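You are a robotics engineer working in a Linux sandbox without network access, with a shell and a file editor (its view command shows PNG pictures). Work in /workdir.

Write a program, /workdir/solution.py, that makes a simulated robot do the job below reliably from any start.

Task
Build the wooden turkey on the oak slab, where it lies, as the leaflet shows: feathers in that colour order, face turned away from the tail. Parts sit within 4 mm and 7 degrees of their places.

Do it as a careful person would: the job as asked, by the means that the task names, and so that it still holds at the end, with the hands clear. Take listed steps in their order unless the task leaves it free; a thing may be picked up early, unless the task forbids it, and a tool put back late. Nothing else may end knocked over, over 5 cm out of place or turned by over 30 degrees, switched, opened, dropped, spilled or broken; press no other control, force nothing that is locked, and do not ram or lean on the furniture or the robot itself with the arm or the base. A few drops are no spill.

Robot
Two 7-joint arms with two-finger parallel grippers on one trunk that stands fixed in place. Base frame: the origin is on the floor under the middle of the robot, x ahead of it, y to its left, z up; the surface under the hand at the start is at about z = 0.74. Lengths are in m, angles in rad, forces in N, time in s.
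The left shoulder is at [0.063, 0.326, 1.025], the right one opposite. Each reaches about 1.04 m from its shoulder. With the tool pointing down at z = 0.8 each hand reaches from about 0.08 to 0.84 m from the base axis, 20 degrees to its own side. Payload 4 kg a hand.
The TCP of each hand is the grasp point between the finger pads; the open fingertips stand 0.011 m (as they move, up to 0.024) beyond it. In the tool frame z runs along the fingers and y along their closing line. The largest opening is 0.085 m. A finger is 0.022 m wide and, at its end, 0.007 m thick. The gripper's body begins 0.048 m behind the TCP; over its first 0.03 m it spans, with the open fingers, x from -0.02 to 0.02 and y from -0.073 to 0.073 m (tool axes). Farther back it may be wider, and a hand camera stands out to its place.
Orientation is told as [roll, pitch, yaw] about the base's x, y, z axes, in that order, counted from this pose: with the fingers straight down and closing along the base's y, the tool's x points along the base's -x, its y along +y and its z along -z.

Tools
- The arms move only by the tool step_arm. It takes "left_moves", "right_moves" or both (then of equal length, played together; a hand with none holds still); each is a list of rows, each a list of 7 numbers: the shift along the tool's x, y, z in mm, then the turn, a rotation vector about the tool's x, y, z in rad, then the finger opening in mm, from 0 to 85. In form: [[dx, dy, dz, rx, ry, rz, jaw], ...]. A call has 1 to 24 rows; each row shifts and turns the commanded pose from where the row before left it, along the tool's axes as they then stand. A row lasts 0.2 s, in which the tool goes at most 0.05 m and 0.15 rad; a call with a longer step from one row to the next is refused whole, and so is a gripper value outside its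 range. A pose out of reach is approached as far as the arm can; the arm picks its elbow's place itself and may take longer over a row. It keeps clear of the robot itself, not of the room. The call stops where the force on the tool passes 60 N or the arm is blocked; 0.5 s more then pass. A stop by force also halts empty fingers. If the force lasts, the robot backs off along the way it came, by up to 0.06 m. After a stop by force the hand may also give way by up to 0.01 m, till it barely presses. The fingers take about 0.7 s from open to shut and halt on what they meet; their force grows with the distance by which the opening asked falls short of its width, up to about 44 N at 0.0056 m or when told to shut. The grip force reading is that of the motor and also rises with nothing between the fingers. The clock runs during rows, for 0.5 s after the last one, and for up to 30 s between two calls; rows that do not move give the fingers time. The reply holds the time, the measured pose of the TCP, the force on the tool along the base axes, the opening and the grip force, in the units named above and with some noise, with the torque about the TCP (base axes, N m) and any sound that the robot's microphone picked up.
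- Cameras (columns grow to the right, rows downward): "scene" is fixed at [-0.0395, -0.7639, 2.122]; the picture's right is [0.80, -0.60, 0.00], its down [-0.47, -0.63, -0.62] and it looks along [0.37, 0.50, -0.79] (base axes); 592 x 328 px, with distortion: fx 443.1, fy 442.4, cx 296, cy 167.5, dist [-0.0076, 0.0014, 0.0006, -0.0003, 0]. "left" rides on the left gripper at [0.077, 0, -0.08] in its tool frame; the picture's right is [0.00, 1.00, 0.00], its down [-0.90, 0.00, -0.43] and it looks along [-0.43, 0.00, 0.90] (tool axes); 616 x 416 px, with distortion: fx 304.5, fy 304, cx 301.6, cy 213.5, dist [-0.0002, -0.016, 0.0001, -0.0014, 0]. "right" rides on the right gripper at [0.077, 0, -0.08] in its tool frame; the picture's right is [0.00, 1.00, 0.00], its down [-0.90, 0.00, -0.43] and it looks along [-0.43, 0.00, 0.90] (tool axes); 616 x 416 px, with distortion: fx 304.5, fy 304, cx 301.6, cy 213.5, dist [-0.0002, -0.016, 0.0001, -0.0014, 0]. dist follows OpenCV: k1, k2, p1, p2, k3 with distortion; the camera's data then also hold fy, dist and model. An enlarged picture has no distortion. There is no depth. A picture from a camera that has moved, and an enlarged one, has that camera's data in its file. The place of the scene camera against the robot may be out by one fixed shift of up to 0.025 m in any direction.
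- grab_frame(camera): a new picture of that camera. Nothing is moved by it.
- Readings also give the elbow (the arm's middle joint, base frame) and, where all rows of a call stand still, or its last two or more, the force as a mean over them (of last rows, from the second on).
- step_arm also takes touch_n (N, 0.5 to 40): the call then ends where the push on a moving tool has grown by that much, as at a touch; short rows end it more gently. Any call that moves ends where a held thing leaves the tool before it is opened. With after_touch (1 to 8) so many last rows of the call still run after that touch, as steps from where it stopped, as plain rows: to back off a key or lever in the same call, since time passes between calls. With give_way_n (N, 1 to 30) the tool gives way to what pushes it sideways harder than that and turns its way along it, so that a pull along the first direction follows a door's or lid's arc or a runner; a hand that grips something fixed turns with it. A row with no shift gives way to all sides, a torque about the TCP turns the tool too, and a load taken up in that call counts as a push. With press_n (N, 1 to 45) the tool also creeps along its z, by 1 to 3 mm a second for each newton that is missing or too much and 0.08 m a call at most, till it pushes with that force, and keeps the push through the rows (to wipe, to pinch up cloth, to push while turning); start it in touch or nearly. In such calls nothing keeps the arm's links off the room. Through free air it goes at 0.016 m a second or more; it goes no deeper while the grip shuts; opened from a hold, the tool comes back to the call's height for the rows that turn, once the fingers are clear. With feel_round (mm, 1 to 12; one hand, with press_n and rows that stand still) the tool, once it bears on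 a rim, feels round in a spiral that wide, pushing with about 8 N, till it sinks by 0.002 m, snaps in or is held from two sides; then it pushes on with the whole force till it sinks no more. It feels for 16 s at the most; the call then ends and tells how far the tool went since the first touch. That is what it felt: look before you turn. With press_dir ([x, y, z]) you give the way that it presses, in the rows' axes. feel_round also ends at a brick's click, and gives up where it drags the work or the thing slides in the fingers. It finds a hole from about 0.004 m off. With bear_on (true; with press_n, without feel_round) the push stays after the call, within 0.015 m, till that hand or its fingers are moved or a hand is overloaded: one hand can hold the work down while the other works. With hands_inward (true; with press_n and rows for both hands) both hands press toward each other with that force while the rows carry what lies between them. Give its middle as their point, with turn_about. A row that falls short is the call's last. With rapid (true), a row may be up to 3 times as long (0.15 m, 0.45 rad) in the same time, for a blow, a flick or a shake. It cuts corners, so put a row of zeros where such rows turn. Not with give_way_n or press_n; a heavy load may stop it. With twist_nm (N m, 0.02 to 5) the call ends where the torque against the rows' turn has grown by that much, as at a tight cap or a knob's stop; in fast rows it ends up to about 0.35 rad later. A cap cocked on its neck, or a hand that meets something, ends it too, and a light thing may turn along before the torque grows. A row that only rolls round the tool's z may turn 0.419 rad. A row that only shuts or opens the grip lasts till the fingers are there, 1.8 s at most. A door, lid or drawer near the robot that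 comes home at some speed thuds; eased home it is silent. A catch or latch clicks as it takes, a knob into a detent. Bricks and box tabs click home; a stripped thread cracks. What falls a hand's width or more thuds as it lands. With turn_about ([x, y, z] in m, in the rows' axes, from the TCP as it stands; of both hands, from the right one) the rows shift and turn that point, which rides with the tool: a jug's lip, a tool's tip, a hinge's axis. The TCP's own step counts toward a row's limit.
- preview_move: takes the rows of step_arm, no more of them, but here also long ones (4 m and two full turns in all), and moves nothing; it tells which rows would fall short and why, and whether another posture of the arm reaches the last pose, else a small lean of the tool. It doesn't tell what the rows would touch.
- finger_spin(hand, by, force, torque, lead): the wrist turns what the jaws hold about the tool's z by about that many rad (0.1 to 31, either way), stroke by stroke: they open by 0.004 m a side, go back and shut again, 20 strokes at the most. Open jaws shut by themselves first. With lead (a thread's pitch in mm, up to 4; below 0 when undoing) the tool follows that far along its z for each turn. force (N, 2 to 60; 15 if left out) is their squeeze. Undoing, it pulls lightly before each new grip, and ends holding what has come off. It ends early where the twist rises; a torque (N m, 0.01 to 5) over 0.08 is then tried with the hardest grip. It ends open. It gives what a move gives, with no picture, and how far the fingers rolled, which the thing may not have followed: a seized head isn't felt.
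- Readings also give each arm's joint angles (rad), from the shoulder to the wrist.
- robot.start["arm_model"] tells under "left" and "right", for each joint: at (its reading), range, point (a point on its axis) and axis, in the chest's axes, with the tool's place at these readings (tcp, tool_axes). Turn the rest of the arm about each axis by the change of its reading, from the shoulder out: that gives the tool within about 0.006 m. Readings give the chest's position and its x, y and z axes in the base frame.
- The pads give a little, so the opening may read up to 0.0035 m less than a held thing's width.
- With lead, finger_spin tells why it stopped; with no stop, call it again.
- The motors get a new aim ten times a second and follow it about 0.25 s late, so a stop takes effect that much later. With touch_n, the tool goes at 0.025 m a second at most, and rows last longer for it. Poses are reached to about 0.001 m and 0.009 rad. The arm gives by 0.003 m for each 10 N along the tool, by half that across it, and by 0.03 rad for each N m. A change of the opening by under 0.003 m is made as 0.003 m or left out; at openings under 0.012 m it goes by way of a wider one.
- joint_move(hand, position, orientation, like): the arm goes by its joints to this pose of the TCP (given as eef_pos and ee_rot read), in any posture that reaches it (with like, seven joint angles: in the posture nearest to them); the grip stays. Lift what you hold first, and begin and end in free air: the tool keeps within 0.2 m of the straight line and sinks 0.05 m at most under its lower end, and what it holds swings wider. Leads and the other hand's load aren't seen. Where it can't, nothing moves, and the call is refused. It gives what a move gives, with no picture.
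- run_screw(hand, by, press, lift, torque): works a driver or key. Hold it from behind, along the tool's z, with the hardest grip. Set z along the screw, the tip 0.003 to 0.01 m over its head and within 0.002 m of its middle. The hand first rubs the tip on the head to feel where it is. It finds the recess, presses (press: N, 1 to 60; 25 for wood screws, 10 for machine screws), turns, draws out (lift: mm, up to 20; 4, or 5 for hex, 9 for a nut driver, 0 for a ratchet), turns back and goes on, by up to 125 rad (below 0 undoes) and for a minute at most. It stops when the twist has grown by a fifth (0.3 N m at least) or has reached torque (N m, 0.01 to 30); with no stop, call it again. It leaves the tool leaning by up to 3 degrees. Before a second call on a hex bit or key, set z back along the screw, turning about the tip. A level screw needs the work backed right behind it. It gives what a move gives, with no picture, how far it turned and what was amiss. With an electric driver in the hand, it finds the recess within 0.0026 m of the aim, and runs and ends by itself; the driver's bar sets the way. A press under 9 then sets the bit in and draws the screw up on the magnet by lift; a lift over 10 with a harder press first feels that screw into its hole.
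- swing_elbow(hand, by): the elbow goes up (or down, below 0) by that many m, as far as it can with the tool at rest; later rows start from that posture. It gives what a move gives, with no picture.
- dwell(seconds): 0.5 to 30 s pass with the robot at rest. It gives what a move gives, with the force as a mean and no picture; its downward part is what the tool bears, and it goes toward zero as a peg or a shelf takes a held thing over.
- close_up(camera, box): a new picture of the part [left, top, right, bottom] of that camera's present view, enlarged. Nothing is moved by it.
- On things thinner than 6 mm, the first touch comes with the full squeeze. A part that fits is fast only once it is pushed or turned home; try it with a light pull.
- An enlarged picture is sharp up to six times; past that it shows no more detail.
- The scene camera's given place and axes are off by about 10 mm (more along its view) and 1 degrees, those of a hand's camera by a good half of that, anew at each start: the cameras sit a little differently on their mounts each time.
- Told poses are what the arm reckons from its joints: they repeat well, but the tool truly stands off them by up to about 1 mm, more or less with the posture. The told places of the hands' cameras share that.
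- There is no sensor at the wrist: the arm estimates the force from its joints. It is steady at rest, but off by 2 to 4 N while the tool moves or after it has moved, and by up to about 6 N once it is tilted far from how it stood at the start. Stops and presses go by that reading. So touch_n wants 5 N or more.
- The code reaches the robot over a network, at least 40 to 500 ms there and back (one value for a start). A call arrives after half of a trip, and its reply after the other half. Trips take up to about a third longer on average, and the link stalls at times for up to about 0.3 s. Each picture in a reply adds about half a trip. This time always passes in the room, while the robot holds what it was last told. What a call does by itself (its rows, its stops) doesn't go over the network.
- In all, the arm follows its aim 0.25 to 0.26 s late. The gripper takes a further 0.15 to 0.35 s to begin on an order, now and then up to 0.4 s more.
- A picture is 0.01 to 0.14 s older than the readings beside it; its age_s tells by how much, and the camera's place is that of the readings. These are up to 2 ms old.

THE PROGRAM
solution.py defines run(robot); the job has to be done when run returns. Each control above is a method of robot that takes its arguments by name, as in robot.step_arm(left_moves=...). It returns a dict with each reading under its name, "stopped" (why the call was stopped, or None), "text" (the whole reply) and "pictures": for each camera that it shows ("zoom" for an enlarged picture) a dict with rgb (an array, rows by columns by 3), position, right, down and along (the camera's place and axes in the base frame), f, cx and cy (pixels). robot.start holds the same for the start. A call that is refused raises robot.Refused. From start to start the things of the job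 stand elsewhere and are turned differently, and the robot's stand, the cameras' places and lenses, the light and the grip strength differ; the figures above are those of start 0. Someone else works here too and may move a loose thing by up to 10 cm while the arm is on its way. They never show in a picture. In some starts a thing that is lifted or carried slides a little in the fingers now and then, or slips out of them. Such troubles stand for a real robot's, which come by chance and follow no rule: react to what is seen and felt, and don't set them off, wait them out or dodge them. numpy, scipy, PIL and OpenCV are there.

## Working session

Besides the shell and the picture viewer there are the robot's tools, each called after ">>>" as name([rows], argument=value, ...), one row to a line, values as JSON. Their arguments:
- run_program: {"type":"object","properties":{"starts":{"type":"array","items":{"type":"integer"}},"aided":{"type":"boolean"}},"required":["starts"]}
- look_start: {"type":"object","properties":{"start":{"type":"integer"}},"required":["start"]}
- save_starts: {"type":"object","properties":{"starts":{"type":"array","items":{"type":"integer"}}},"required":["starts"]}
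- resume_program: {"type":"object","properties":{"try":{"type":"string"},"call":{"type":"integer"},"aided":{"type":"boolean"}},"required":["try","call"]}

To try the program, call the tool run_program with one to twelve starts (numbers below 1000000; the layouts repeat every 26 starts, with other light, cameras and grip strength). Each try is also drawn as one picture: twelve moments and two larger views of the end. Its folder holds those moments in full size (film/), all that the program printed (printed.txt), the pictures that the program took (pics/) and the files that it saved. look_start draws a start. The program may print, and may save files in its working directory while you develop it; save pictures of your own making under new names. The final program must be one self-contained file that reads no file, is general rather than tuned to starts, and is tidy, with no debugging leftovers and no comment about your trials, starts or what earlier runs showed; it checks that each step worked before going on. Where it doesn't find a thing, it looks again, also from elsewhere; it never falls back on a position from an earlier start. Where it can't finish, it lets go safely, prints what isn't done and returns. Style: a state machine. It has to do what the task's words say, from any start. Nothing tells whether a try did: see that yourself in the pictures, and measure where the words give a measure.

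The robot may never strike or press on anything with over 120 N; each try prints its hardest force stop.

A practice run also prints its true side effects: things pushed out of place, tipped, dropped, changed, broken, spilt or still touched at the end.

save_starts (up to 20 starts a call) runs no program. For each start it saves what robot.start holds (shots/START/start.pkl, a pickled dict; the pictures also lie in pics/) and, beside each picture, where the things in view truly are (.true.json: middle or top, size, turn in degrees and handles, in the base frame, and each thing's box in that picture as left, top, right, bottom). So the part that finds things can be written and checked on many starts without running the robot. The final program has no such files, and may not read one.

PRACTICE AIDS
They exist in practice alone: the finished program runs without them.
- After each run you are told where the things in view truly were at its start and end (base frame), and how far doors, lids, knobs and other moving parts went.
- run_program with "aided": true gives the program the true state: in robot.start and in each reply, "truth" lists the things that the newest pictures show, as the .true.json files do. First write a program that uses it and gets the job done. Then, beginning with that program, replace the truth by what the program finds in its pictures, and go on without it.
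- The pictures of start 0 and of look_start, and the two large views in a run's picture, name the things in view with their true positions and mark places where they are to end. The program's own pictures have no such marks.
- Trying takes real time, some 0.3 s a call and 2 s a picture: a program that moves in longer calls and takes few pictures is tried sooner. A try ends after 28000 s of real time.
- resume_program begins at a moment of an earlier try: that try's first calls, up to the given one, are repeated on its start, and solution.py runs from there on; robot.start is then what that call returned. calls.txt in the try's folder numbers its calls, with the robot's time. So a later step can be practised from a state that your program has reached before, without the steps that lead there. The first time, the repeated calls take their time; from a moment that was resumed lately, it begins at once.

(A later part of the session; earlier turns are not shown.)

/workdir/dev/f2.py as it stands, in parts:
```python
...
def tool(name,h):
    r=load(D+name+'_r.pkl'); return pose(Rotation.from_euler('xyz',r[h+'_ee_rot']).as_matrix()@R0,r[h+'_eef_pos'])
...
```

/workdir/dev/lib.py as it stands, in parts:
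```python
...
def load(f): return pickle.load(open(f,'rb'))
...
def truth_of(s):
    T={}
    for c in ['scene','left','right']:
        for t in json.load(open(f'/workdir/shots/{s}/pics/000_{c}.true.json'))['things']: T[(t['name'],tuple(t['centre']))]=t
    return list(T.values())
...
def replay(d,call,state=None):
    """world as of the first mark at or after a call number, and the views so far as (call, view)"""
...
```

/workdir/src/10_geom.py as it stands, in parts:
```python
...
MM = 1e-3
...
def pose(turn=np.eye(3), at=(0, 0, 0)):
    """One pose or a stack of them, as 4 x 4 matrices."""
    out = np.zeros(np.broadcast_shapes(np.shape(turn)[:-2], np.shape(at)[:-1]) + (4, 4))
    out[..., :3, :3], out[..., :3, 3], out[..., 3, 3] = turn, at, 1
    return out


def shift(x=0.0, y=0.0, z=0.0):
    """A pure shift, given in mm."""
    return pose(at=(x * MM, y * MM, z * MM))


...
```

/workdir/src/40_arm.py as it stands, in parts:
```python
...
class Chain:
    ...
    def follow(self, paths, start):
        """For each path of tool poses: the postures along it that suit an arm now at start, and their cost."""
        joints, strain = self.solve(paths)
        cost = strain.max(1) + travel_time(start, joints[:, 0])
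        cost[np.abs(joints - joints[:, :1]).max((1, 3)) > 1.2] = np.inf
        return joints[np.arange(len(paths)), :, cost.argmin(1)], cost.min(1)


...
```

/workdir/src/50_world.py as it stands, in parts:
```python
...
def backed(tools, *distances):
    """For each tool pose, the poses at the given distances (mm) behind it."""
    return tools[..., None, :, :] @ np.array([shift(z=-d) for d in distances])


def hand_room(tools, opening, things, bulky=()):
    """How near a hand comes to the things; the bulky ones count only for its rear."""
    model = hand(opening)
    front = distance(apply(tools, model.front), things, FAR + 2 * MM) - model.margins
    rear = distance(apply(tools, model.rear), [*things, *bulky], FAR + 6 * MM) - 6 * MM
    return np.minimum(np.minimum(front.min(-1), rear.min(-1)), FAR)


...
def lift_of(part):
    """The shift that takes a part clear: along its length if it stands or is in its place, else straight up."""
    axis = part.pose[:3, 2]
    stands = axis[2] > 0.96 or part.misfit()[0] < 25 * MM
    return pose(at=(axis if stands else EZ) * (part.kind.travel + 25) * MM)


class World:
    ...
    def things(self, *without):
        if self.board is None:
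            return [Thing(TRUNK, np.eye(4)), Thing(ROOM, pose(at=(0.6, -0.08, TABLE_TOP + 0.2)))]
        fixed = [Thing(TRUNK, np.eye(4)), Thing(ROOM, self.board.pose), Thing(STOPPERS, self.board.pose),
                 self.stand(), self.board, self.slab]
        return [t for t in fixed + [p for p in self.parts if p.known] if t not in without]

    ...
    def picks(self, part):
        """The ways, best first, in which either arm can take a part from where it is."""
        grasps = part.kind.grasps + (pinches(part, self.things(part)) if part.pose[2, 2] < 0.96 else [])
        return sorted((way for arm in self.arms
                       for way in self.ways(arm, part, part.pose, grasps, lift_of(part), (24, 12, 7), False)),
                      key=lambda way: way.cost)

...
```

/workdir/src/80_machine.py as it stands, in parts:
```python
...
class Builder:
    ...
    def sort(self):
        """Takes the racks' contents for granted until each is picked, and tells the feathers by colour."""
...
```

```bash
cd /workdir && cat dev/log.py dev/trace.py dev/t.sh; ls runs/017_start70; head -c 1500 runs/017_start70/trace.txt
```

```text
# ---- dev only
import pickle as _pk, time as _time
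np.set_printoptions(precision=2,suppress=True,linewidth=170)
def tw(T): d=log6(T); return np.r_[d[:3]/MM,d[3:]/DEG]
def _pack(r):
    r=dict(r)
    if r.get('pictures'): r['pictures']={k:dict(p,rgb=cv2.imencode('.jpg',np.asarray(p['rgb']),[1,97,cv2.IMWRITE_JPEG_SAMPLING_FACTOR,cv2.IMWRITE_JPEG_SAMPLING_FACTOR_444])[1]) for k,p in r['pictures'].items()}
    return r
class Logged:
    def __init__(s,robot):
        s._r=robot; s.start=globals().get('START0') or robot.start; s.Refused=robot.Refused; s.f=open('log.pkl','wb'); s.n=0; s.t=robot.start.get('time_s',0); s.truth={}; s.put(('start',{},_pack(s.start))); s.see(robot.start)
    def put(s,x): _pk.dump(x,s.f); s.f.flush()
    def see(s,r):
        for t in r.get('truth') or []: s.truth[t['name']]=t
    def __getattr__(s,name):
        def call(**kw):
            s.n+=1
            try: r=getattr(s._r,name)(**kw)
            except s.Refused as e:
                s.put((name,kw,{'refused':str(e)})); print('  refused',name,str(e)[:150]); raise
            s.t=r.get('time_s',s.t); s.see(r); s.put((name,kw,_pack(r))); return r
        return call


# ---- dev only: tracing
import traceback as _tb
STOP_AT=globals().get('STOP_AT'); VERB=globals().get('VERB',1)
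_out=open('trace.txt','w')
def say(*a): print(*a,file=_out,flush=True)
def _state(b):
    w=b.world
    return dict(board=w.board and w.board.pose,slab=w.slab and w.slab.pose,leaflet=w.leaflet and w.leaflet.pose,parts=[(p.name,p.colour,p.pose,p.known,p.seated) for p in w.parts],
      part=w.parts.index(b.part) if b.part else None,arms=[(a.mount.pose,a.blue,a.load and w.parts.index(a.load),a.hold,a.grasp and (a.grasp.tool,a.grasp.width,a.grasp.cost),a.jaw,a.aim) for a in w.arms])
def _wrap(cls,name,before=None,after=None):
    f=getattr(cls,name)
    def g(s,*a,**k):
        if before: before(s,*a,**k)
        r=f(s,*a,**k)
        if after: after(s,r,*a,**k)
        return r
    setattr(cls,name,g)
def _gd(g): return f'w{g.width} c{g.cost:.1f} at{g.tool[:3,3]/MM} z{g.tool[:3,2]}'
def run(robot):
    R=Logged(robot); b=Builder(R); w=b.world; t0=_time.time(); seen=Counter()
    if globals().get('RESTORE'): RESTORE(b); Builder.survey=lambda s:State[FIRST]
    def mark(*a): R.put(('mark',a,_state(b)))
    for st in State:
        if st is State.DONE: continue
        def before(s,st=st):
            say(f'[{R.n}|{R.t:.0f}s] {st.name} {s.part and s.part.name}'); mark(st.name); seen[st.name]+=1
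            if STOP_AT and STOP_AT(s,st): raise KeyboardInterrupt
        _wrap(Builder,st.name.lower(),before)
    _wrap(Builder,'examine',lambda s,p,c,*a:mark('examine',p.name,c),lambda s,r,p,c,*a:say('   examine',p.name,c/MM,p.known,p.pose[2,:3]))
    _id=identify
    def ident(*a): r=_id(*a); say('     identify',round(r[1],2)); return r
    globals()['identify']=ident
    _wrap(Builder,'take',lambda s,way,tool:say('   take',way.arm.side,_gd(way.grasp),'dir',tool[:3,2],'corr',tw(inv(way.path[1])@tool),'open',way.opening),lambda s,r,way,tool:say('     opening',round(way.arm.opening,1),'F',way.arm.force,'err',tw(inv(tool)@way.arm.pose)))
    def bh(s,arm,*a,**k): s._h=arm.hold; mark('see_hold',arm.side)
    _wrap(Builder,'see_hold',bh,lambda s,r,arm,views,*a,**k:say('   hold',r,round(support(views,arm.load,w.seen(),0.6)[0],2),'moved(tool axes)',tw(arm.hold@inv(s._h))))
    def aj(s,r,arm): say(f'   joint[{R.n}]',np.array(r),'tip',s.tip_error(),'rot',tw(inv(s.part.goal)@s.part.pose)[3:],'part',tw(inv(s.part.kind.alike(s._p,s.part.pose))@s.part.pose),'host',tw(inv(s._o)@s.part.host.pose)[:3]); mark('joint',arm.side,[t.pose for t in s.rig.told.values()])
    def bj(s,arm): s._p,s._o=s.part.pose,s.part.host.pose
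    _wrap(Builder,'see_joint',bj,aj)
    def ap(s,r,arm,mm,*a,**k): say(f'   push {mm:.1f}',r,'tip',s.tip_error(),'F',(arm.force-s._f)@s.part.goal[:3,:3])
    def bp(s,arm,mm,*a,**k):
        if s.tip_error()[2]>0: s._f=arm.force; say('   before push: tip',s.tip_error())
    _wrap(Builder,'push',bp,ap)
    _wrap(Builder,'carry',None,lambda s,r:say('   place',s.way.arm.side,'dir',s.way.path[1][:3,2],'watch',unit(s.part.pose[:3,3]-s.way.arm.other.camera[:3,3])))
    _wrap(Rig,'park',lambda s,a,*k:say('   park',a.side))
    def tb(s,st,e):
        say('  TROUBLE',st.name,e if isinstance(e,Trouble) else _tb.format_exc())
        if sum(s.troubles.values())>=globals().get("MAXT",10): raise KeyboardInterrupt
    _wrap(Builder,'troubled',tb)
    try: EXPERIMENT(b,R,mark) if 'EXPERIMENT' in globals() else b.run()
    except KeyboardInterrupt: pass
    except Exception: say(_tb.format_exc()); print(_tb.format_exc()[-400:])
    mark('end')
    print('seated',sum(p.seated for p in w.parts),'sim',round(R.t),'calls',R.n,'wall',round(_time.time()-t0),'cpu',round(_time.process_time()))
#!/bin/bash
# t.sh run [from-pattern] [lines]: the trace from the first match on
f=/workdir/runs/$1/trace.txt; n=$(grep -n -m1 -- "${2:-SURVEY}" $f | cut -d: -f1)
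tail -n +$n $f | head -${3:-60} | sed -E 's/ +/ /g; s/\[ /[/g; s/ \]/]/g' | cut -c1-${4:-175}
calls.txt
film
film.png
log.pkl
pics
printed.txt
solution.py
trace.txt
[0|0s] SURVEY None
   park right
[16|36s] READ None
[19|43s] SORT None
[21|45s] CHOOSE None
[21|45s] LOCATE None
     identify 0.89
   examine head [737.32 -53.15 759.05] True [ 0.81 -0.55  0.19]
     identify 0.83
   examine pumpkin [707.88  13.87 781.44] True [-0.   -0.01  1.  ]
     identify 0.96
   examine hat [767.44 109.84 775.19] True [ 0. -0.  1.]
   park left
     identify 0.35
   examine body [ 646.28 -185.6   795.38] False [0. 0. 1.]
   park right
     identify 0.41
   examine body [657.   231.89 809.38] False [0. 0. 1.]
     identify 0.9
   examine body [ 718.67 -363.15  787.38] True [ 0. -0.  1.]
[51|140s] CHOOSE None
[51|140s] PICK tail
   take right w20 c0.3 at[  0.    26.46 102.53] z[ 0.   -0.5  -0.87] dir [ 0.    0.5  -0.87] corr [-0.98 -1.5  -0.25  0.02 -0.04  0.07] open 44
     opening 19.9 F [-3.1 -0.6 -2.2] err [ 0.21  0.91 -0.41 -0.09 -0.02  0.25]
[60|164s] DECIDE tail
   hold [0.9331927258636142] 0.95 moved(tool axes) [ 0.48 -1.11 -0.94 -0.43 -0.02  0.21]
[61|164s] CARRY tail
   place right dir [ 0.01  0.5  -0.87] watch [ 0.82 -0.24 -0.52]
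[63|175s] AIM tail
   hold [0.9046764732410197, 0.9533388793046494] 0.93 moved(tool axes) [-0.14 -0.13  1.12  0.63  0.21  0.25]
   joint[65] [0.9  0.95] tip [-0.31  0.65 36.41] rot [-0.09 -0.43 -0.5 ] part [ 1.12  0.28 -0.97 -0.21 -0.42 -0.54] host [ 1.   -0.47  0.14]
   hold [0.8893823407266375, 0.9519367223896927] 0.91 moved(tool axes) [ 0.05  0.19 -0.22 -0.13 -0.08 -0.12]
   joint[69] [0.89 0.95] tip [-0.7  -0.34  
```

```bash
cd /workdir && cat dev/lib.py | head -60; cat > /tmp/q1.py <<'EOF'
import pickle,sys
f=open('/workdir/runs/017_start70/log.pkl','rb')
items=[]
while True:
    try: items.append(pickle.load(f))
    except EOFError: break
for n,kw,r in items[::-1]:
    if isinstance(r,dict) and r.get('truth'):
        for t in r['truth']: print(t)
        break
EOF
./py /tmp/q1.py | cut -c1-260 | head -20; grep -n "INSPECT" -B28 runs/017_start70/trace.txt | sed -E 's/ +/ /g' | cut -c1-200
```

```text
import os,pickle,glob,json,time,sys
for _f in sorted(glob.glob('/workdir/src/*.py')): exec(compile(open(_f).read(),_f,'exec'))
np.set_printoptions(precision=2,suppress=True,linewidth=170)
sys.path.insert(0,'/workdir/dev')
from rect import tile
def load(f): return pickle.load(open(f,'rb'))
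def tw(T): d=log6(T); return np.r_[d[:3]/MM,d[3:]/DEG]
def draw(view,things,others=(),scale=1.0,col=(0,255,0)):
    im=cv2.resize(view.rgb[:,:,::-1],None,fx=scale,fy=scale,interpolation=cv2.INTER_CUBIC)
    for t in things:
        p,w=view.outline(t,[*things,*others])
        for u in (view.project(p)+0.5)*scale-0.5: cv2.circle(im,(int(u[0]*16),int(u[1]*16)),9,col,-1,cv2.LINE_AA,4)
    return im
def start_of(s): return load(f'/workdir/shots/{s}/start.pkl')
def truth_of(s):
    T={}
    for c in ['scene','left','right']:
        for t in json.load(open(f'/workdir/shots/{s}/pics/000_{c}.true.json'))['things']: T[(t['name'],tuple(t['centre']))]=t
    return list(T.values())
def read_log(d):
    out=[]; f=open(f'/workdir/runs/{d}/log.pkl','rb')
    while True:
        try: n,kw,r=pickle.load(f)
        except EOFError: break
        for p in (r.get('pictures') or {}).values(): p['rgb']=cv2.imdecode(p['rgb'],1)
        out.append((n,kw,r))
    return out
def data_views(d):
    """world after calibration, and the views by mark"""
    L=read_log(d); w=World(L[0][2]); rig=Rig(None,w); V={'calib':[rig.view(a,a.picture) for a in w.arms]}; key='calib'; truth={}
    for n,kw,r in L:
        for t in r.get('truth') or []: truth[t['name']]=t
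        if n=='mark':
            if kw[0]=='calib':
                w.board,w.slab,w.leaflet=Thing(BOARD,kw[1]),Thing(SLAB,kw[1]),Thing(LEAFLET,kw[1]@LEAFLET_PLACE)
                for a,m in zip(w.arms,kw[2]): a.mount.put(m)
            key=kw[0]
        elif n in('step_arm','joint_move') and 'refused' not in r:
            rig.note(r,w.left if 'left_moves' in kw or kw.get('hand')=='left' else w.right,None)
        elif n in('grab_frame','close_up'):
            a=w.left if kw['camera']=='left' else w.right; V.setdefault(key,[]).append(rig.view(a,list(r['pictures'].values())[0]))
    return w,V,truth
def marks(d):
    out=[]; f=open(f'/workdir/runs/{d}/log.pkl','rb')
    while True:
        try: n,kw,r=pickle.load(f)
        except EOFError: break
        if n=='mark': out.append((kw,r))
    return out
def restore(w,S):
    if S['board'] is None: return
    w.board,w.slab,w.leaflet=Thing(BOARD,S['board']),Thing(SLAB,S['slab']),Thing(LEAFLET,S['leaflet'])
    if S['parts']:
        w.parts=parts_in_order(w.slab,[p[1] for p in S['parts'][1:8]])
        for p,(n,c,X,k,s) in zip(w.parts,S['parts']): p.put(X); p.known=k; p.seated=s
    for a,(m,blue,load,hold,g,jaw,aim) in zip(w.arms,S['arms']):
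        a.mount.put(m); a.blue=blue; a.load=None if load is None else w.parts[load]; a.hold=hold; a.grasp=g and Grasp(*g); a.jaw=jaw; a.aim=aim
def replay(d,call,state=None):
    """world as of the first mark at or after a call number, and the views so far as (call, view)"""
    f=open(f'/workdir/runs/{d}/log.pkl','rb'); k=0; V=[]; rows=[]
{'name': 'tail holder', 'centre': [0.631, 0.076, 0.821], 'size': [0.12, 0.02, 0.117], 'yaw': -90.0, 'tilt': 0, 'foot_top_z': [0.763, 0.88]}
{'name': 'red feather', 'centre': [0.631, -0.009, 0.866], 'size': [0.036, 0.006, 0.112], 'yaw': 90.0, 'tilt': 63, 'foot_top_z': [0.825, 0.908]}
{'name': 'orange feather', 'centre': [0.63, 0.139, 0.892], 'size': [0.036, 0.006, 0.112], 'yaw': -90.0, 'tilt': 43, 'foot_top_z': [0.839, 0.946]}
{'name': 'yellow feather', 'centre': [0.631, 0.041, 0.91], 'size': [0.036, 0.006, 0.112], 'yaw': -90.0, 'tilt': 23, 'foot_top_z': [0.851, 0.968]}
{'name': 'green feather', 'centre': [0.629, 0.076, 0.916], 'size': [0.036, 0.006, 0.112], 'yaw': -90.0, 'tilt': 3, 'foot_top_z': [0.86, 0.972]}
{'name': 'yellow feather', 'centre': [0.63, 0.11, 0.91], 'size': [0.036, 0.006, 0.112], 'yaw': -90.0, 'tilt': 23, 'foot_top_z': [0.851, 0.968]}
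{'name': 'orange feather', 'centre': [0.633, 0.012, 0.892], 'size': [0.036, 0.006, 0.112], 'yaw': -90.0, 'tilt': 43, 'foot_top_z': [0.839, 0.946]}
{'name': 'red feather', 'centre': [0.629, 0.16, 0.866], 'size': [0.036, 0.006, 0.112], 'yaw': -90.0, 'tilt': 63, 'foot_top_z': [0.824, 0.908]}
{'name': 'turkey body', 'centre': [0.569, 0.076, 0.811], 'size': [0.086, 0.036, 0.096], 'yaw': 90.0, 'tilt': 0, 'foot_top_z': [0.763, 0.859]}
{'name': 'turkey wing', 'centre': [0.569, 0.135, 0.842], 'size': [0.036, 0.006, 0.082], 'yaw': -90.0, 'tilt': 68, 'foot_top_z': [0.81, 0.874]}
{'name': 'turkey wing', 'centre': [0.569, 0.017, 0.842], 'size': [0.036, 0.006, 0.082], 'yaw': -90.0, 'tilt': 68, 'foot_top_z': [0.81, 0.874]}
{'name': 'turkey head', 'centre': [0.561, 0.076, 0.882], 'size': [0.041, 0.029, 0.086], 'yaw': -90.0, 'tilt': 2, 'foot_top_z': [0.838, 0.925]}
{'name': 'turkey hat', 'centre': [0.565, 0.076, 0.927], 'size': [0.042, 0.04, 0.028], 'yaw': -92.0, 'tilt': 2, 'foot_top_z': [0.912, 0.942]}
{'name': 'wooden pumpkin', 'centre': [0.563, 0.001, 0.8], 'size': [0.04, 0.04, 0.04], 'yaw': -20.0, 'tilt': 0, 'foot_top_z': [0.78, 0.82]}
459- hold [0.8208529375052213, 0.8937831161502002] 0.85 moved(tool axes) [-0.46 -0.22 0.45 0.04 0.2 -0.09]
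460- joint[695] [0.82 0.89] tip [ 0.31 -0.2 -18.62] rot [0.94 0.57 0.04] part [ 0.33 -0.29 -0.33 -0.07 0.2 0.08] host [ 0.48 -0.77 0.52]
461-[695|1191s] RELEASE head
462- joint[700] [0.84 0.9 ] tip [ 0.53 0.24 -17.89] rot [-0.04 -2.13 -0.03] part [-0.11 0.01 0.01 0.04 -2.66 -0.08] host [-0.08 0.84 -0.71]
463-[700|1200s] CHOOSE head
464-[700|1200s] PICK hat
465- take left w28 c0.2 at[-3.73 0. 31.93] z[ 0.26 0. -0.97] dir [ 0.17 0.19 -0.97] corr [ 0.11 -0.85 -0.38 0.17 -0.16 -0.48] open 52
466- opening 26.4 F [ 1.1 1.7 -1.2] err [ 0.66 -0.35 -1.02 0.11 -0.01 -0.01]
467-[708|1233s] DECIDE hat
468- hold [0.9427262044585533] 0.95 moved(tool axes) [ 0.09 -0.47 0.09 -0.62 0.64 -0.1 ]
469-[709|1233s] CARRY hat
470- place left dir [ 0.19 0.23 -0.96] watch [-0.67 0.69 -0.27]
471-[711|1253s] AIM hat
472- hold [0.9174201337029578, 0.8481912781635441] 0.94 moved(tool axes) [ 0.09 0.12 -0.12 0.71 -0.85 -0.07]
473- joint[713] [0.92 0.85] tip [-1.31 0.93 37.93] rot [-0.12 -1.22 -0. ] part [ 0.43 0.17 0.16 0.38 -1.03 -0. ] host [ 0.94 -0.59 -0.08]
474- hold [0.9192049510460137, 0.8623626898056159] 0.94 moved(tool axes) [-0.04 0.32 0.07 0.27 0.45 -0.17]
475- joint[717] [0.92 0.86] tip [-0.43 -0.48 8.48] rot [-0.17 -0.08 0. ] part [-0.23 -0.1 -0.09 -0.54 -0.04 0. ] host [-0.01 0.06 0.15]
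476- hold [0.9155024241635086, 0.8657032602505267] 0.93 moved(tool axes) [ 0.11 -0.29 0.17 -0.11 -0.03 -0.05]
477- joint[721] [0.92 0.87] tip [0.4 0.49 3.76] rot [ 0.43 -0.05 -0. ] part [ 0.17 -0.15 -0.2 0.08 0.07 0. ] host [ 0.21 0.13 -0.16]
478-[721|1266s] INSERT hat
479- before push: tip [0.09 0.44 1.72]
480- push 4.5 None tip [ 0.03 0.22 -4.18] F [-0.68 0.1 0.43]
481- push 13.5 None tip [ -0.16 -0.13 -11.78] F [-0.36 0.81 3.22]
482- hold [0.9214794501709018, 0.8624086255690326] 0.94 moved(tool axes) [-0.19 0.28 0.31 0.43 -0.83 -0.11]
483- joint[731] [0.92 0.86] tip [ -0.2 0.39 -11.89] rot [ 0.07 -1.08 0. ] part [ 0.36 0.66 -0.18 0.5 -0.8 -0. ] host [-0.05 0.38 -0.07]
484-[731|1282s] RELEASE hat
485- joint[736] [0.92 0.89] tip [ -0.31 0.32 -11.83] rot [ 0.32 -0.03 0. ] part [-0. 0.57 -0.01 -0.07 0.74 0. ] host [ 0.14 -0.68 0.16]
486-[736|1292s] CHOOSE hat
487:[736|1292s] INSPECT None
```

```bash
cd /workdir && for d in runs/017_start* runs/015_start*; do echo -n "$(basename $d) "; grep -B1 -A1 "RELEASE head" $d/trace.txt | grep joint | tail -2 | sed -E 's/ +/ /g; s/.*rot (\[[^]]*\]).*/\1/' | tr '\n' ' '; grep -B12 "RELEASE head" $d/trace.txt | grep -o "place .* watch" | tail -1 | tr '\n' ' '; grep -E "take .*" $d/trace.txt | tail -2 | head -1 | cut -c1-30 | tr '\n' ' '; ./py - <<EOF
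import pickle
f=open('$d/log.pkl','rb'); T={}
while True:
    try: n,kw,r=pickle.load(f)
    except EOFError: break
    if isinstance(r,dict):
        for t in r.get('truth') or []: T[t['name']]=t
print('tilt',T['turkey head']['tilt'],'hat',round(1000*(T['turkey hat']['centre'][0]-T['oak slab']['centre'][0]+.022),1))
EOF
done
```

```text
017_start46 [ 0.11 -0.18 -0.26] [-0.16 0.06 -0.24]    take left w41 c1.7 at[-3.1  tilt 0 hat -0.0
017_start47 [-0.44 -0.07 0. ] [-0.45 -2.07 0.04]    take right w41 c1.5 at[ 0.  tilt 2 hat -3.0
017_start49 [ 0.1 -0.32 0.11] [0.46 0.17 0.32]    take right w16 c0.2 at[-0.  tilt 0 hat -0.0
017_start50 [-0.12 -0.25 -0.01] [ 0.19 -1.72 0.04]    take left w41 c2.5 at[-11.9 tilt 2 hat -3.0
017_start51 [0.18 0.08 0.02] [ 0.39 0.32 -0.07]    take right w41 c1.7 at[-3.1 tilt 0 hat -0.0
017_start54 [ 0.16 -0.24 0.23] [ 0.47 -1.12 0.39]    take left w41 c2.5 at[-11.9 tilt 2 hat -3.0
017_start57 [-0.03 -0.09 0.04] [-0.34 0.1 -0.18]    take left w41 c1.7 at[-3.1  tilt 0 hat -0.0
017_start58 [-0.54 -0.08 -0.21] [ 0.37 -0.04 0.03]    take left w41 c2.2 at[-10.3 tilt 0 hat 1.0
017_start69 [ 0.14 -0.11 -0.28] [-0.11 -0.08 -0.16]    take left w41 c1.7 at[-3.1  tilt 0 hat -0.0
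017_start70 [0.94 0.57 0.04] [-0.04 -2.13 -0.03]    take left w41 c1.7 at[-3.1  tilt 2 hat -3.0
017_start71 [ 0.54 -0.05 -0.04] [ 0.46 0.29 -0.1 ]    take right w41 c6.4 at[16.2 tilt 0 hat -0.0
017_start74 [-0.26 -0.1 -0.43] [ 0.25 -1.49 -0.17]    take left w16 c0.2 at[-0.   tilt 0 hat -0.0
015_start10 [-0.18 -0.25 0.59] [0.09 0.34 0.21]    take left w41 c1.5 at[ 0.   tilt 0 hat -0.0
015_start11 [ 0.28 -0.1 -0.05] [ 0.25 0.17 -0.15]    take left w16 c0.2 at[-0.   tilt 0 hat -0.0
015_start13 [ 0.24 -0.19 0.15] [ 0.05 0.18 -0.13]    take left w16 c0.0 at[ 0.   tilt 0 hat -0.0
015_start14    take right w20 c10.7 at[-26 tilt 0 hat 203.0
015_start15 [-0.12 -0.78 -0.02] [ 0.34 0.15 -0.02]    take left w8 c7.7 at[  0.55 tilt 0 hat -0.0
015_start16 [ 0.31 -0.05 -0.19] [ 0.05 -1.76 -0.08]    take right w41 c1.7 at[-3.1 tilt 2 hat -3.0
015_start18 [-0.32 0.23 -0.07] [ 0.49 -2.75 -0.09]    take left w28 c0.2 at[-3.73 tilt 6 hat -13.0
015_start19    take left w6 c2.0 at[  0.   tilt 68 hat 160.0
015_start3 [ 0.1 -0.31 0.24] [-0.05 -1.78 -0.12]    take left w28 c0.2 at[ 3.73 tilt 0 hat 1.0
015_start5    take right w6 c0.3 at[ 0.   tilt 88 hat 169.0
015_start7 [ 0.17 -0.1 -0.74] [ 0.14 -1.71 0.17]    take right w41 c5.9 at[-23. tilt 2 hat -2.0
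015_start9 [-0.44 -0.17 -0.17] [-0.41 -0.85 -0.27]    take right w16 c0.2 at[ 0.  tilt 0 hat -0.0
```

```bash
cd /workdir && grep -B4 -A6 "TROUBLE RELEASE" runs/017_start{46,58,70}/trace.txt | sed -E 's/ +/ /g; s/runs.017_//; s/.trace.txt//' | cut -c1-190
```

```text
start46- hold [0.9378679685579694, 0.8459467215786282] 0.95 moved(tool axes) [ 1.99 -0.09 -1.16 0.44 -0.19 -0.17]
start46- joint[286] [0.94 0.85] tip [ 1.54 0.91 -19.47] rot [0.32 0.26 0.64] part [ 0.72 -1.3 1.63 0.2 -0.38 0.28] host [ 0.08 -0.59 3.43]
start46-[286|599s] RELEASE orange feather
start46- joint[291] [0.33 0.92] tip [ 2.3 -3.45 -15.73] rot [ 0.73 -1.3 1.5 ] part [ 2.5 -2.56 0.9 0.53 -0.89 1.33] host [-0.28 -0.47 -3.46]
start46: TROUBLE RELEASE the orange feather is not in its place
start46-[291|608s] RECOVER orange feather
start46-[292|613s] CHECK_BOARD orange feather
start46- park left
start46-[295|621s] CHOOSE orange feather
start46-[295|621s] LOCATE orange feather
start46- park right
--
start58- hold [0.9037135995197455, 0.9415653154232116] 0.93 moved(tool axes) [ 1. 0.27 -0.6 0.61 -0.2 -1.03]
start58- joint[316] [0.9 0.94] tip [ 0.06 -0.45 -18.48] rot [0.06 0.29 1.17] part [-0.25 0.51 0.83 -0.19 0.32 1.15] host [-0.09 0.45 -0.15]
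start58-[316|525s] RELEASE orange feather
start58- joint[321] [0.91 0.89] tip [ 4.21 2.87 -17.8 ] rot [-2.7 0.74 -0.26] part [ 5.26 2.8 1.19 -2.88 0.19 -1.18] host [-0.04 0.11 0.76]
start58: TROUBLE RELEASE the orange feather is not in its place
start58-[321|530s] RECOVER orange feather
start58-[322|533s] CHECK_BOARD orange feather
start58- park right
start58-[325|542s] CHOOSE orange feather
start58-[325|542s] LOCATE orange feather
start58- identify 0.93
--
start70- hold [0.9238579426724737, 0.8945138252958029] 0.94 moved(tool axes) [-0.12 -0.07 0.37 2.53 -1.35 2.07]
start70- joint[453] [0.92 0.89] tip [ 4.08 1.82 -18.51] rot [ 0.96 -2.81 -2.29] part [ 4. 2.22 -0.23 1.41 -2.49 -2.08] host [ 0.34 0.52 -0.02]
start70-[453|686s] RELEASE red feather
start70- joint[458] [0.79 0.88] tip [ 7.85 3.3 -18.23] rot [-0.37 -4.53 -2.24] part [ 3.53 0.86 -0.71 -1.15 -1.94 -0.18] host [ 0.27 -0.74 -0.02]
start70: TROUBLE RELEASE the red feather is not in its place
start70-[458|691s] RECOVER red feather
start70-[459|695s] CHECK_BOARD red feather
start70- park right
start70-[463|708s] CHOOSE red feather
start70-[463|708s] LOCATE red feather
start70- identify 0.96
```

```bash
cd /workdir && grep -B3 -A12 "TROUBLE" runs/017_start47/trace.txt | sed -E 's/ +/ /g' | cut -c1-190 | head -90; cat dev/nopick.py; sed -n 60,90p dev/lib.py
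```

```text
 joint[445] [0.89 0.94] tip [ 0.04 0.09 -16.95] rot [ 0.06 0.01 -0.51] part [ 0.06 -0.02 -0.45 -0.47 -0.02 -0.11] host [ 0.26 0.2 -0. ]
[445|797s] CHOOSE body
[445|797s] PICK pumpkin
 TROUBLE PICK no way to bring the pumpkin to its place
[445|797s] RECOVER pumpkin
[446|808s] CHECK_BOARD pumpkin
 park right
[450|824s] CHOOSE pumpkin
[450|824s] LOCATE pumpkin
 identify 0.86
 examine pumpkin [711.9 4.28 780.98] True [ 0. -0.01 1. ]
[455|833s] CHOOSE pumpkin
[455|833s] PICK pumpkin
 take right w40 c2.3 at[-9.06 0. 31.69] z[ 0.5 0. -0.87] dir [-0.07 0.5 -0.87] corr [ 1.87 -1.77 -2.12 -1.29 -0.21 -1.51] open 47
 opening 39.9 F [-0.1 1.2 1.2] err [ 0.08 -0.41 -0.5 -0.16 -0.02 -0.07]
[463|859s] DECIDE pumpkin
--
[568|1093s] HAND_OVER head
 hold [0.5748569443122824] 0.63 moved(tool axes) [ 0.2 -2.13 2.89 -5.02 -0.79 -3.57]
 take left w6 c4.7 at[ 0. 9.06 -7.69] z[ 0. -0.5 0.87] dir [ 0.17 -0.98 0.13] corr [-0.89 -3.34 -0.9 -2.69 0.07 5.5 ] open 26
 TROUBLE HAND_OVER the fingers shut to 11.9 mm on the head
[577|1114s] RECOVER head
[579|1118s] DECIDE head
 hold [0.7205604667961105] 0.76 moved(tool axes) [ 1.01 -2.69 -2.49 -13.21 -7.35 -8.89]
[580|1118s] HAND_OVER head
 hold [0.4917526429264425] 0.47 moved(tool axes) [-0.35 4.81 1.98 28.07 0. 4.92]
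 TROUBLE HAND_OVER the head is not clearly seen in the hand
[585|1131s] RECOVER head
[585|1131s] DECIDE head
 hold [0.5302099442437016] 0.57 moved(tool axes) [ 1.12 0.77 -0.5 -1.07 2.92 -1.26]
[586|1131s] HAND_OVER head
 hold [0.499691134648974] 0.29 moved(tool axes) [-0. -1.09 -0. 0. 0. 0. ]
 TROUBLE HAND_OVER the head is not clearly seen in the hand
[590|1149s] RECOVER head
[590|1149s] DECIDE head
 hold [0.5708170352729753] 0.61 moved(tool axes) [-1.39 -0.08 0.79 -9.36 3.52 6.1 ]
[591|1149s] HAND_OVER head
 hold [0.8746614546060274] 0.89 moved(tool axes) [ 0.24 -7.06 1.03 -23.15 -8.37 -11.4 ]
[595|1163s] DECIDE head
 hold [0.8930901821928329] 0.91 moved(tool axes) [ 2.17 -0.12 0.06 0.03 -0.2 0.1 ]
[596|1163s] HAND_OVER head
 hold [0.8458999645076728] 0.87 moved(tool axes) [-2.05 -0.22 -0.42 -0.8 0.08 -0.53]
 take left w6 c4.0 at[ 0. 18.12 8. ] z[-0. -1. -0.] dir [ 0.17 -0.81 -0.56] corr [ 1.69 0.18 -0.25 0.69 0.3 0.14] open 26
 opening 5.9 F [ 0.7 -0.3 2.5] err [ 0.2 0.09 0.34 -0.01 0.16 -0.17]
[606|1186s] DECIDE head
from lib import *
d,c=sys.argv[1],int(sys.argv[2]); w,V,S=replay(d,c,'PICK')
p=next(p for p in w.parts if not p.seated); w.settle(p); th=w.things(p); print(p.pose[:3,:3].T,p.pose[:3,3]/MM, 'low',(apply(p.pose,p.shape.corners)[:,2].min()-w.board.pose[2,3])/MM)
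def gd(g): return f'w{g.width} c{g.cost:.1f} at{(g.tool[:3,3]/MM).round()} z{g.tool[:3,2].round(1)}'
G=pinches(p,th); print(len(G)); names=['trunk','room','stoppers','stand','board','slab']+[q.name for q in th[6:]]
for g in G[:40:2]:
    T=p.pose@g.tool; r=[hand_room(T,g.width+7,[t]) for t in th]; i=np.argsort(r)[:2]
    print(gd(g),'dir',T[:3,2].round(1),[(names[k],round(r[k]/MM,1)) for k in i])
    f=open(f'/workdir/runs/{d}/log.pkl','rb'); k=0; V=[]; rows=[]
    while True:
        try: n,kw,r=pickle.load(f)
        except EOFError: break
        if n=='start': w=World(dict(r,pictures={c:dict(p,rgb=cv2.imdecode(p['rgb'],1)) for c,p in r['pictures'].items()})); rig=Rig(None,w); continue
        if n=='mark':
            S=r
            if k>=call and state in(None,kw[0]): break
            continue
        k+=1
        if 'refused' in r: continue
        if n in('grab_frame','close_up'):
            if k>call-40:
                a=w.left if kw['camera']=='left' else w.right; p=list(r['pictures'].values())[0]; p['rgb']=cv2.imdecode(p['rgb'],1); v=rig.view(a,p); v.arm=a; V.append((k,v))
        else: rig.note(r,w.left if 'left_moves' in kw or kw.get('hand')=='left' else w.right,None)
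    restore(w,S)
    for k,v in V: v.blue=v.arm.blue
    return w,dict(V),S
```

```bash
cd /workdir && cat src/40_arm.py
```

```text
# ---------------------------------------------------------------- the arms

TOOL_DOWN = np.diag([-1.0, 1.0, -1.0])
JOINT_SPARE = np.array([0.15, 0.15, 0.15, 0.14, 0.15, 0.12, 0.15])
LINK_RADIUS, ELBOW_ROOM = 52 * MM, 150 * MM
LINKS = [Shape([turned([(LINK_RADIUS / MM, -50), (LINK_RADIUS / MM, length + 50)], count=10)]) for length in (421, 314)]


class Chain:
    """An arm's kinematics, for many postures at once."""

    def __init__(self, start, side):
        model = start["arm_model"][side]
        chest = pose(np.array(start["chest axes"]).T, start["chest position"])
        self.zero, self.limits = np.array(model["at"]), np.array(model["range"])
        self.points = apply(chest, np.array(model["point"]))
        self.axes = unit(np.array(model["axis"])) @ chest[:3, :3].T
        self.tool = chest @ pose(np.array(model["tool_axes"]).T, model["tcp"])
        self.wrist = apply(inv(self.tool), self.points[5])
        self.shoulder = np.r_[self.points[0, :2], self.points[1, 2]]
        self.upper, self.fore = (np.linalg.norm(self.points[i + 2] - self.points[i]) for i in (1, 3))

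    def forward(self, joints):
        """The tool's poses and the joints' points and axes."""
        carry, points, axes = np.eye(4), [], []
        for i, (point, axis) in enumerate(zip(self.points, self.axes)):
            turn = Rotation.from_rotvec(np.outer(joints[:, i] - self.zero[i], axis)).as_matrix()
            carry = carry @ pose(turn, point - turn @ point)
            points.append(carry[:, :3, :3] @ point + carry[:, :3, 3])
            axes.append(carry[:, :3, :3] @ axis)
        return carry @ self.tool, np.stack(points, 1), np.stack(axes, 1)

    def solve(self, tools):
        """The two postures, elbow up and wrist bent either way, for each tool pose; and their strain.

        The strain grows near the joints' limits and is infinite where the pose cannot be had.
        """
        flat = tools.reshape(-1, 4, 4)
        wrists = flat[:, :3, :3] @ self.wrist + flat[:, :3, 3]
        aim, joints, miss = wrists - self.shoulder, np.zeros((len(flat), 7)), 0
        for _ in range(4):
            aim = aim + miss
            bend = ((aim ** 2).sum(1) - self.upper ** 2 - self.fore ** 2) / (2 * self.upper * self.fore)
            bend = np.arccos(np.clip(bend, -1, 1))
            joints[:, 0], joints[:, 3] = np.arctan2(aim[:, 1], aim[:, 0]) * np.sign(self.axes[0, 2]), bend
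            joints[:, 1] = (np.arctan2(np.hypot(aim[:, 0], aim[:, 1]), aim[:, 2])
                            - np.arctan2(self.fore * np.sin(bend), self.upper + self.fore * np.cos(bend)))
            straight, points, axes = self.forward(joints)
            miss = wrists - points[:, 5]
        basis = np.stack([np.cross(axes[:, 5], axes[:, 4]), axes[:, 5], axes[:, 4]], -1)
        turn = basis.swapaxes(1, 2) @ flat[:, :3, :3] @ straight[:, :3, :3].swapaxes(1, 2) @ basis
        cramped = np.maximum(ELBOW_ROOM - TRUNK.distance(points[:, 3], 1.0), 0) / (10 * MM)
        joints[:, 4] = np.arctan2(turn[:, 1, 2], turn[:, 0, 2])
        joints[:, 5] = np.arccos(np.clip(turn[:, 2, 2], -1, 1))
        joints[:, 6] = np.arctan2(turn[:, 2, 1], -turn[:, 2, 0]) * np.sign((axes[:, 4] * axes[:, 6]).sum(1))
        joints = np.stack([joints, joints * (1, 1, 1, 1, 1, -1, 1) + (0, 0, 0, 0, np.pi, 0, np.pi)], 1)
        joints = (joints + np.pi) % (2 * np.pi) - np.pi
        spare = np.minimum(joints - self.limits[:, 0], self.limits[:, 1] - joints) - JOINT_SPARE
        strain = (3 * np.maximum(0.25 - spare, 0)).sum(-1) + 8 * np.maximum(0.4 - np.abs(joints[..., 5]), 0)
        strain += cramped[:, None]
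        strain[(spare.min(-1) < 0) | (np.linalg.norm(miss, axis=1) > 2 * MM)[:, None]] = np.inf
        return joints.reshape(tools.shape[:-2] + (2, 7)), strain.reshape(tools.shape[:-2] + (2,))

    def follow(self, paths, start):
        """For each path of tool poses: the postures along it that suit an arm now at start, and their cost."""
        joints, strain = self.solve(paths)
        cost = strain.max(1) + travel_time(start, joints[:, 0])
        cost[np.abs(joints - joints[:, :1]).max((1, 3)) > 1.2] = np.inf
        return joints[np.arange(len(paths)), :, cost.argmin(1)], cost.min(1)


def travel_time(a, b):
    """Roughly the seconds between two postures; bending the wrist the other way is slow."""
    change = np.abs(a - b)
    return (change.max(-1) + 0.2 * change.sum(-1)) * np.where(a[..., 5] * b[..., 5] < 0, 2.5, 1.0)


def camera_pose(picture):
    axes = np.column_stack([picture["right"], picture["down"], picture["along"]])
    return pose(Rotation.from_matrix(axes).as_matrix(), picture["position"])


class Arm:
    """An arm's readings, the pose and opening that it was last told, and what it holds."""

    def __init__(self, start, side):
        self.side, self.chain = side, Chain(start, side)
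        self.sign = np.sign(self.chain.shoulder[1])
        self.read(start)
        self.aim, self.jaw = self.pose, 85.0
        self.picture = start["pictures"][side]
        self.lens = inv(self.pose) @ camera_pose(self.picture)
        self.mount = Frame(np.eye(4))
        self.blue = np.zeros(3)
        self.load = self.hold = self.grasp = self.other = None

    def read(self, reply):
        turn = Rotation.from_euler("xyz", reply[f"{self.side}_ee_rot"]).as_matrix() @ TOOL_DOWN
        self.pose = pose(turn, reply[f"{self.side}_eef_pos"])
        self.joints = np.array(reply[f"{self.side}_joint angles"])
        self.opening = reply[f"{self.side}_opening"] / MM
        self.force = np.array(reply[f"{self.side}_force"])

    @property
    def camera(self):
        return self.pose @ self.lens @ self.mount.pose

    def things(self, joints=None, tool=None, opening=None):
        """The hand and the two long links as they stand now, or as they would at the given posture."""
        if joints is None:
            joints, tool, opening = self.joints, self.pose, self.opening
        points = self.chain.forward(joints[None])[1][0, 1::2]
        return [Thing(hand(opening).shape, tool)] + [Thing(shape, pose(at=a) @ facing(b - a))
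                                                     for shape, a, b in zip(LINKS, points, points[1:])]
```

```bash
cd /workdir/dev && cat > /tmp/q2.py <<'EOF'
from lib import *
w,V,S=replay('017_start47',445,'PICK')
p=w.parts[9]; print(p.name,p.pose[:3,3]/MM,p.pose[:3,2], 'board',w.board.pose[:3,3]/MM, 'leaflet',w.leaflet.pose[:3,3]/MM)
t=time.time(); W=w.picks(p); print(len(W),time.time()-t)
def gd(g): return f'w{g.width} c{g.cost:.1f} at{(g.tool[:3,3]/MM).round()} z{g.tool[:3,2].round(1)}'
for x in W[:6]: print(x.arm.side,gd(x.grasp),x.path[1][:3,2],x.opening,round(x.cost,1))
th=w.things(p); names=['trunk','room','stoppers','stand','board','slab']+[q.name for q in th[6:]]
rows=[]
for g in p.kind.grasps:
  for turn in p.kind.turns:
    T=p.pose@turn@g.tool
    if T[2,2]>0.2: continue
    r=[hand_room(backed(T,0,18,36,55),g.width+7,[t]).min() for t in th]; i=np.argsort(r)[:2]
    ok=[np.isfinite(a.chain.follow(np.array([[T@shift(z=-55),T,lift_of(p)@T]]),a.joints)[1][0]) for a in w.arms]
    rows.append((min(r),gd(g),T[:3,2].round(1),T[:3,1].round(1),[(names[k],round(r[k]/MM,1)) for k in i],ok))
rows.sort(key=lambda r:-r[0])
for r in rows[:14]: print(*r[1:])
EOF
../py /tmp/q2.py
```

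```text
pumpkin [712.4    7.2  747.31] [-0.01  0.    1.  ] board [590.74  25.02 747.22] leaflet [890.27   3.96 870.14]
0 3.4194278717041016
w40 c2.0 at[ 0.  0. 34.] z[ 0.  0. -1.] [ 0. -0. -1.] [-0.6 -0.8 -0. ] [('tail', np.float64(11.6)), ('slab', np.float64(12.0))] [np.False_, np.False_]
w40 c2.2 at[-5.  0. 34.] z[ 0.3  0.  -1. ] [-0.2  0.1 -1. ] [-0.4 -0.9  0. ] [('board', np.float64(9.6)), ('room', np.float64(17.6))] [np.False_, np.False_]
w40 c2.2 at[-5.  0. 34.] z[ 0.3  0.  -1. ] [-0.2  0.2 -1. ] [-0.6 -0.8 -0. ] [('board', np.float64(9.6)), ('slab', np.float64(11.6))] [np.False_, np.False_]
w40 c2.2 at[-5.  0. 34.] z[ 0.3  0.  -1. ] [-0.3  0.  -1. ] [-0.2 -1.   0. ] [('board', np.float64(9.5)), ('room', np.float64(17.5))] [np.False_, np.False_]
w40 c2.2 at[-5.  0. 34.] z[ 0.3  0.  -1. ] [-0.3 -0.  -1. ] [ 0.1 -1.   0. ] [('board', np.float64(9.4)), ('room', np.float64(17.4))] [np.False_, np.False_]
w40 c2.2 at[-5.  0. 34.] z[ 0.3  0.  -1. ] [-0.2 -0.1 -1. ] [ 0.4 -0.9  0. ] [('board', np.float64(9.4)), ('slab', np.float64(14.8))] [np.False_, np.False_]
w40 c2.2 at[-5.  0. 34.] z[ 0.3  0.  -1. ] [-0.2 -0.2 -1. ] [ 0.6 -0.8  0. ] [('slab', np.float64(9.1)), ('board', np.float64(9.3))] [np.False_, np.False_]
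w40 c2.0 at[ 0.  0. 34.] z[ 0.  0. -1.] [ 0. -0. -1.] [ 0.6 -0.8  0. ] [('slab', np.float64(8.5)), ('tail', np.float64(10.3))] [np.False_, np.False_]
w40 c2.0 at[ 0.  0. 34.] z[ 0.  0. -1.] [ 0. -0. -1.] [ 0.1 -1.   0. ] [('tail', np.float64(8.3)), ('board', np.float64(12.0))] [np.False_, np.False_]
w40 c2.0 at[ 0.  0. 34.] z[ 0.  0. -1.] [ 0. -0. -1.] [-0.2 -1.   0. ] [('tail', np.float64(7.7)), ('yellow feather', np.float64(11.2))] [np.False_, np.False_]
w40 c2.0 at[ 0.  0. 34.] z[ 0.  0. -1.] [ 0. -0. -1.] [-0.4 -0.9  0. ] [('tail', np.float64(7.7)), ('yellow feather', np.float64(11.5))] [np.False_, np.False_]
w40 c2.0 at[ 0.  0. 34.] z[ 0.  0. -1.] [ 0. -0. -1.] [ 0.4 -0.9  0. ] [('tail', np.float64(7.3)), ('yellow feather', np.float64(10.9))] [np.False_, np.False_]
w40 c2.3 at[ 9.  0. 32.] z[-0.5  0.  -0.9] [-0.5  0.2 -0.9] [ 0.4  0.9 -0. ] [('board', np.float64(7.3)), ('room', np.float64(15.3))] [np.False_, np.False_]
w40 c2.3 at[-9.  0. 32.] z[ 0.5  0.  -0.9] [-0.4  0.3 -0.9] [-0.6 -0.8 -0. ] [('board', np.float64(7.3)), ('stand', np.float64(10.6))] [np.False_, np.False_]
```

```bash
cd /workdir/dev && cat cover.py; cat > /tmp/q3.py <<'EOF'
from lib import *
import os
for s in sorted(int(x) for x in os.listdir('/workdir/shots')):
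    if s>25: continue
    T={}
    for t in truth_of(s): T[t['name']]=t
    c=np.array(T['oak slab']['centre']) if 'oak slab' in T else None
    print(s,c[:2],T['oak slab']['yaw'],[(n[-4:],((np.array(T[n]['centre'])-c)[:2]*1000).round().astype(int).tolist()) for n in('turkey hat','wooden pumpkin','turkey body','turkey head') if n in T])
w,V,S=replay('017_start47',445,'PICK'); print(w.left.chain.wrist,w.left.chain.limits.T)
EOF
../py /tmp/q3.py; grep -c "not where it was" ../runs/01[2-7]*/trace.txt | grep -v ":0"; ls ../runs | grep -c "01[3-7]"
```

```text
"""cover.py RUN CALL part [lie]: map of where the part can be picked from at its turn"""
from lib import *
from multiprocessing import Pool
d,c,name=sys.argv[1],int(sys.argv[2]),sys.argv[3]; w,V,S=replay(d,c,'PICK')
p=[q for q in w.parts if q.name.endswith(name)][-1]; k=w.parts.index(p)
for q in w.parts[:k]: q.pose=q.goal; q.seated=q.known=True
for q in w.parts[k+1:]: q.known=q.kind is WING
for a,y in zip(w.arms,(0.42,-0.42)):
    T=pose(TOOL_DOWN,(0.4,y,1.03)); a.joints=a.chain.follow(T[None,None],a.joints)[0][0,0]; a.pose=T; a.load=None
xs=np.arange(220,-161,-20); ys=np.arange(300,-301,-25); rng=np.random.default_rng(0)
def one(xy):
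    x,y=xy; rng=np.random.default_rng(abs(int(x*1000+y)))
    R=spin(EZ,rng.uniform(0,360))
    if len(sys.argv)>4: R=R@inv(facing(p.shape.rests[rng.integers(min(2,len(p.shape.rests)))] if sys.argv[4]=='flat' else p.shape.rests[rng.integers(len(p.shape.rests))]))
    g=w.ground(apply(w.board.pose,np.array([[x,y,0]])*MM))[0]; T=R@pose(at=-p.shape.centre); T=pose(at=g-apply(T,p.shape.corners)[:,2].min()*EZ)@T; p.pose=T
    if distance(apply(T,p.shape.fine_skin)+MM*EZ,w.things(p),FAR).min()<0: return '#'
    P=w.picks(p)
    if not P: return 'X'
    return str(min(9,int(P[0].cost/4)))
with Pool(8) as pool: out=np.array(pool.map(one,[(x,y) for x in xs for y in ys])).reshape(len(xs),-1)
for x,row in zip(xs,out): print(f'{x:5d}',' '.join(row))
0 [0.59 0.03] -90.0 [(' hat', [176, 48]), ('pkin', [140, -110]), ('body', [-14, -300]), ('head', [63, -167])]
1 [ 0.59 -0.07] -90.0 [(' hat', [146, 33]), ('pkin', [142, -83]), ('body', [59, -431]), ('head', [-18, -269])]
2 [0.64 0.12] -90.0 [(' hat', [138, 87]), ('pkin', [161, -17]), ('body', [15, -220]), ('head', [90, -221])]
3 [ 0.59 -0.03] -90.0 [(' hat', [186, 19]), ('pkin', [178, -50]), ('body', [104, -205]), ('head', [-3, -253])]
4 [0.59 0.12] -90.0 [(' hat', [151, 106]), ('pkin', [138, -8]), ('body', [-8, -224]), ('head', [205, -173])]
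5 [0.59 0.03] -90.0 [(' hat', [147, 106]), ('pkin', [147, -49]), ('body', [-227, -159]), ('head', [99, -208])]
6 [0.64 0.12] -90.0 [(' hat', [123, 26]), ('pkin', [129, -82]), ('body', [-188, -167]), ('head', [9, -287])]
7 [ 0.59 -0.03] -90.0 [(' hat', [165, 77]), ('pkin', [150, -60]), ('body', [-21, -298]), ('head', [15, -439])]
8 [ 0.59 -0.03] -90.0 [(' hat', [124, 26]), ('pkin', [158, -40]), ('body', [-37, -396]), ('head', [45, -174])]
9 [0.59 0.03] -90.0 [(' hat', [183, 3]), ('pkin', [125, -10]), ('body', [-238, -196]), ('head', [108, -391])]
10 [0.59 0.03] -90.0 [(' hat', [158, 4]), ('pkin', [145, -88]), ('body', [-226, -145]), ('head', [245, -327])]
11 [0.59 0.03] -90.0 [(' hat', [143, 104]), ('pkin', [186, -22]), ('body', [26, -176]), ('head', [41, -403])]
12 [0.59 0.03] -90.0 [(' hat', [156, 101]), ('pkin', [172, -44]), ('body', [-51, -266]), ('head', [11, -413])]
13 [0.59 0.03] -90.0 [(' hat', [131, 29]), ('pkin', [154, -102]), ('body', [-289, -129]), ('head', [94, -237])]
14 [ 0.59 -0.03] -90.0 [(' hat', [181, 96]), ('pkin', [144, -80]), ('body', [-174, -147]), ('head', [-40, -419])]
15 [0.59 0.03] -90.0 [(' hat', [151, 103]), ('pkin', [159, -101]), ('body', [-222, -166]), ('head', [284, -256])]
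16 [0.59 0.03] -90.0 [(' hat', [150, 60]), ('pkin', [167, -23]), ('body', [-185, -174]), ('head', [10, -294])]
17 [0.59 0.03] -90.0 [(' hat', [177, 54]), ('pkin', [150, -60]), ('body', [20, -187]), ('head', [265, -318])]
18 [0.59 0.07] -90.0 [(' hat', [181, 45]), ('pkin', [118, -54]), ('body', [118, -423]), ('head', [145, -131])]
19 [0.59 0.03] -90.0 [(' hat', [138, 74]), ('pkin', [179, -53]), ('body', [16, -168]), ('head', [87, -387])]
20 [ 0.59 -0.03] -90.0 [(' hat', [163, 107]), ('pkin', [183, -36]), ('body', [-134, -142]), ('head', [-20, -348])]
21 [0.59 0.03] -90.0 [(' hat', [167, 94]), ('pkin', [123, -18]), ('body', [83, -422]), ('head', [-152, -131])]
22 [0.59 0.03] -90.0 [(' hat', [182, 11]), ('pkin', [128, -54]), ('body', [-96, -486]), ('head', [6, -216])]
23 [0.59 0.12] -90.0 [(' hat', [181, 28]), ('pkin', [124, -64]), ('body', [95, -258]), ('head', [-8, -147])]
24 [0.59 0.07] -90.0 [(' hat', [174, 84]), ('pkin', [136, -4]), ('body', [-13, -335]), ('head', [95, -168])]
25 [0.59 0.07] -90.0 [(' hat', [126, 5]), ('pkin', [181, -59]), ('body', [-10, -338]), ('head', [124, -156])]
[-0.    0.   -0.31] [[-3.05 -2.2  -3.05  0.03 -3.05 -2.04 -3.05]
 [ 3.05  2.2   3.05  2.53  3.05  2.04  3.05]]
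../runs/015_start19/trace.txt:1
../runs/017_start57/trace.txt:1
48
```

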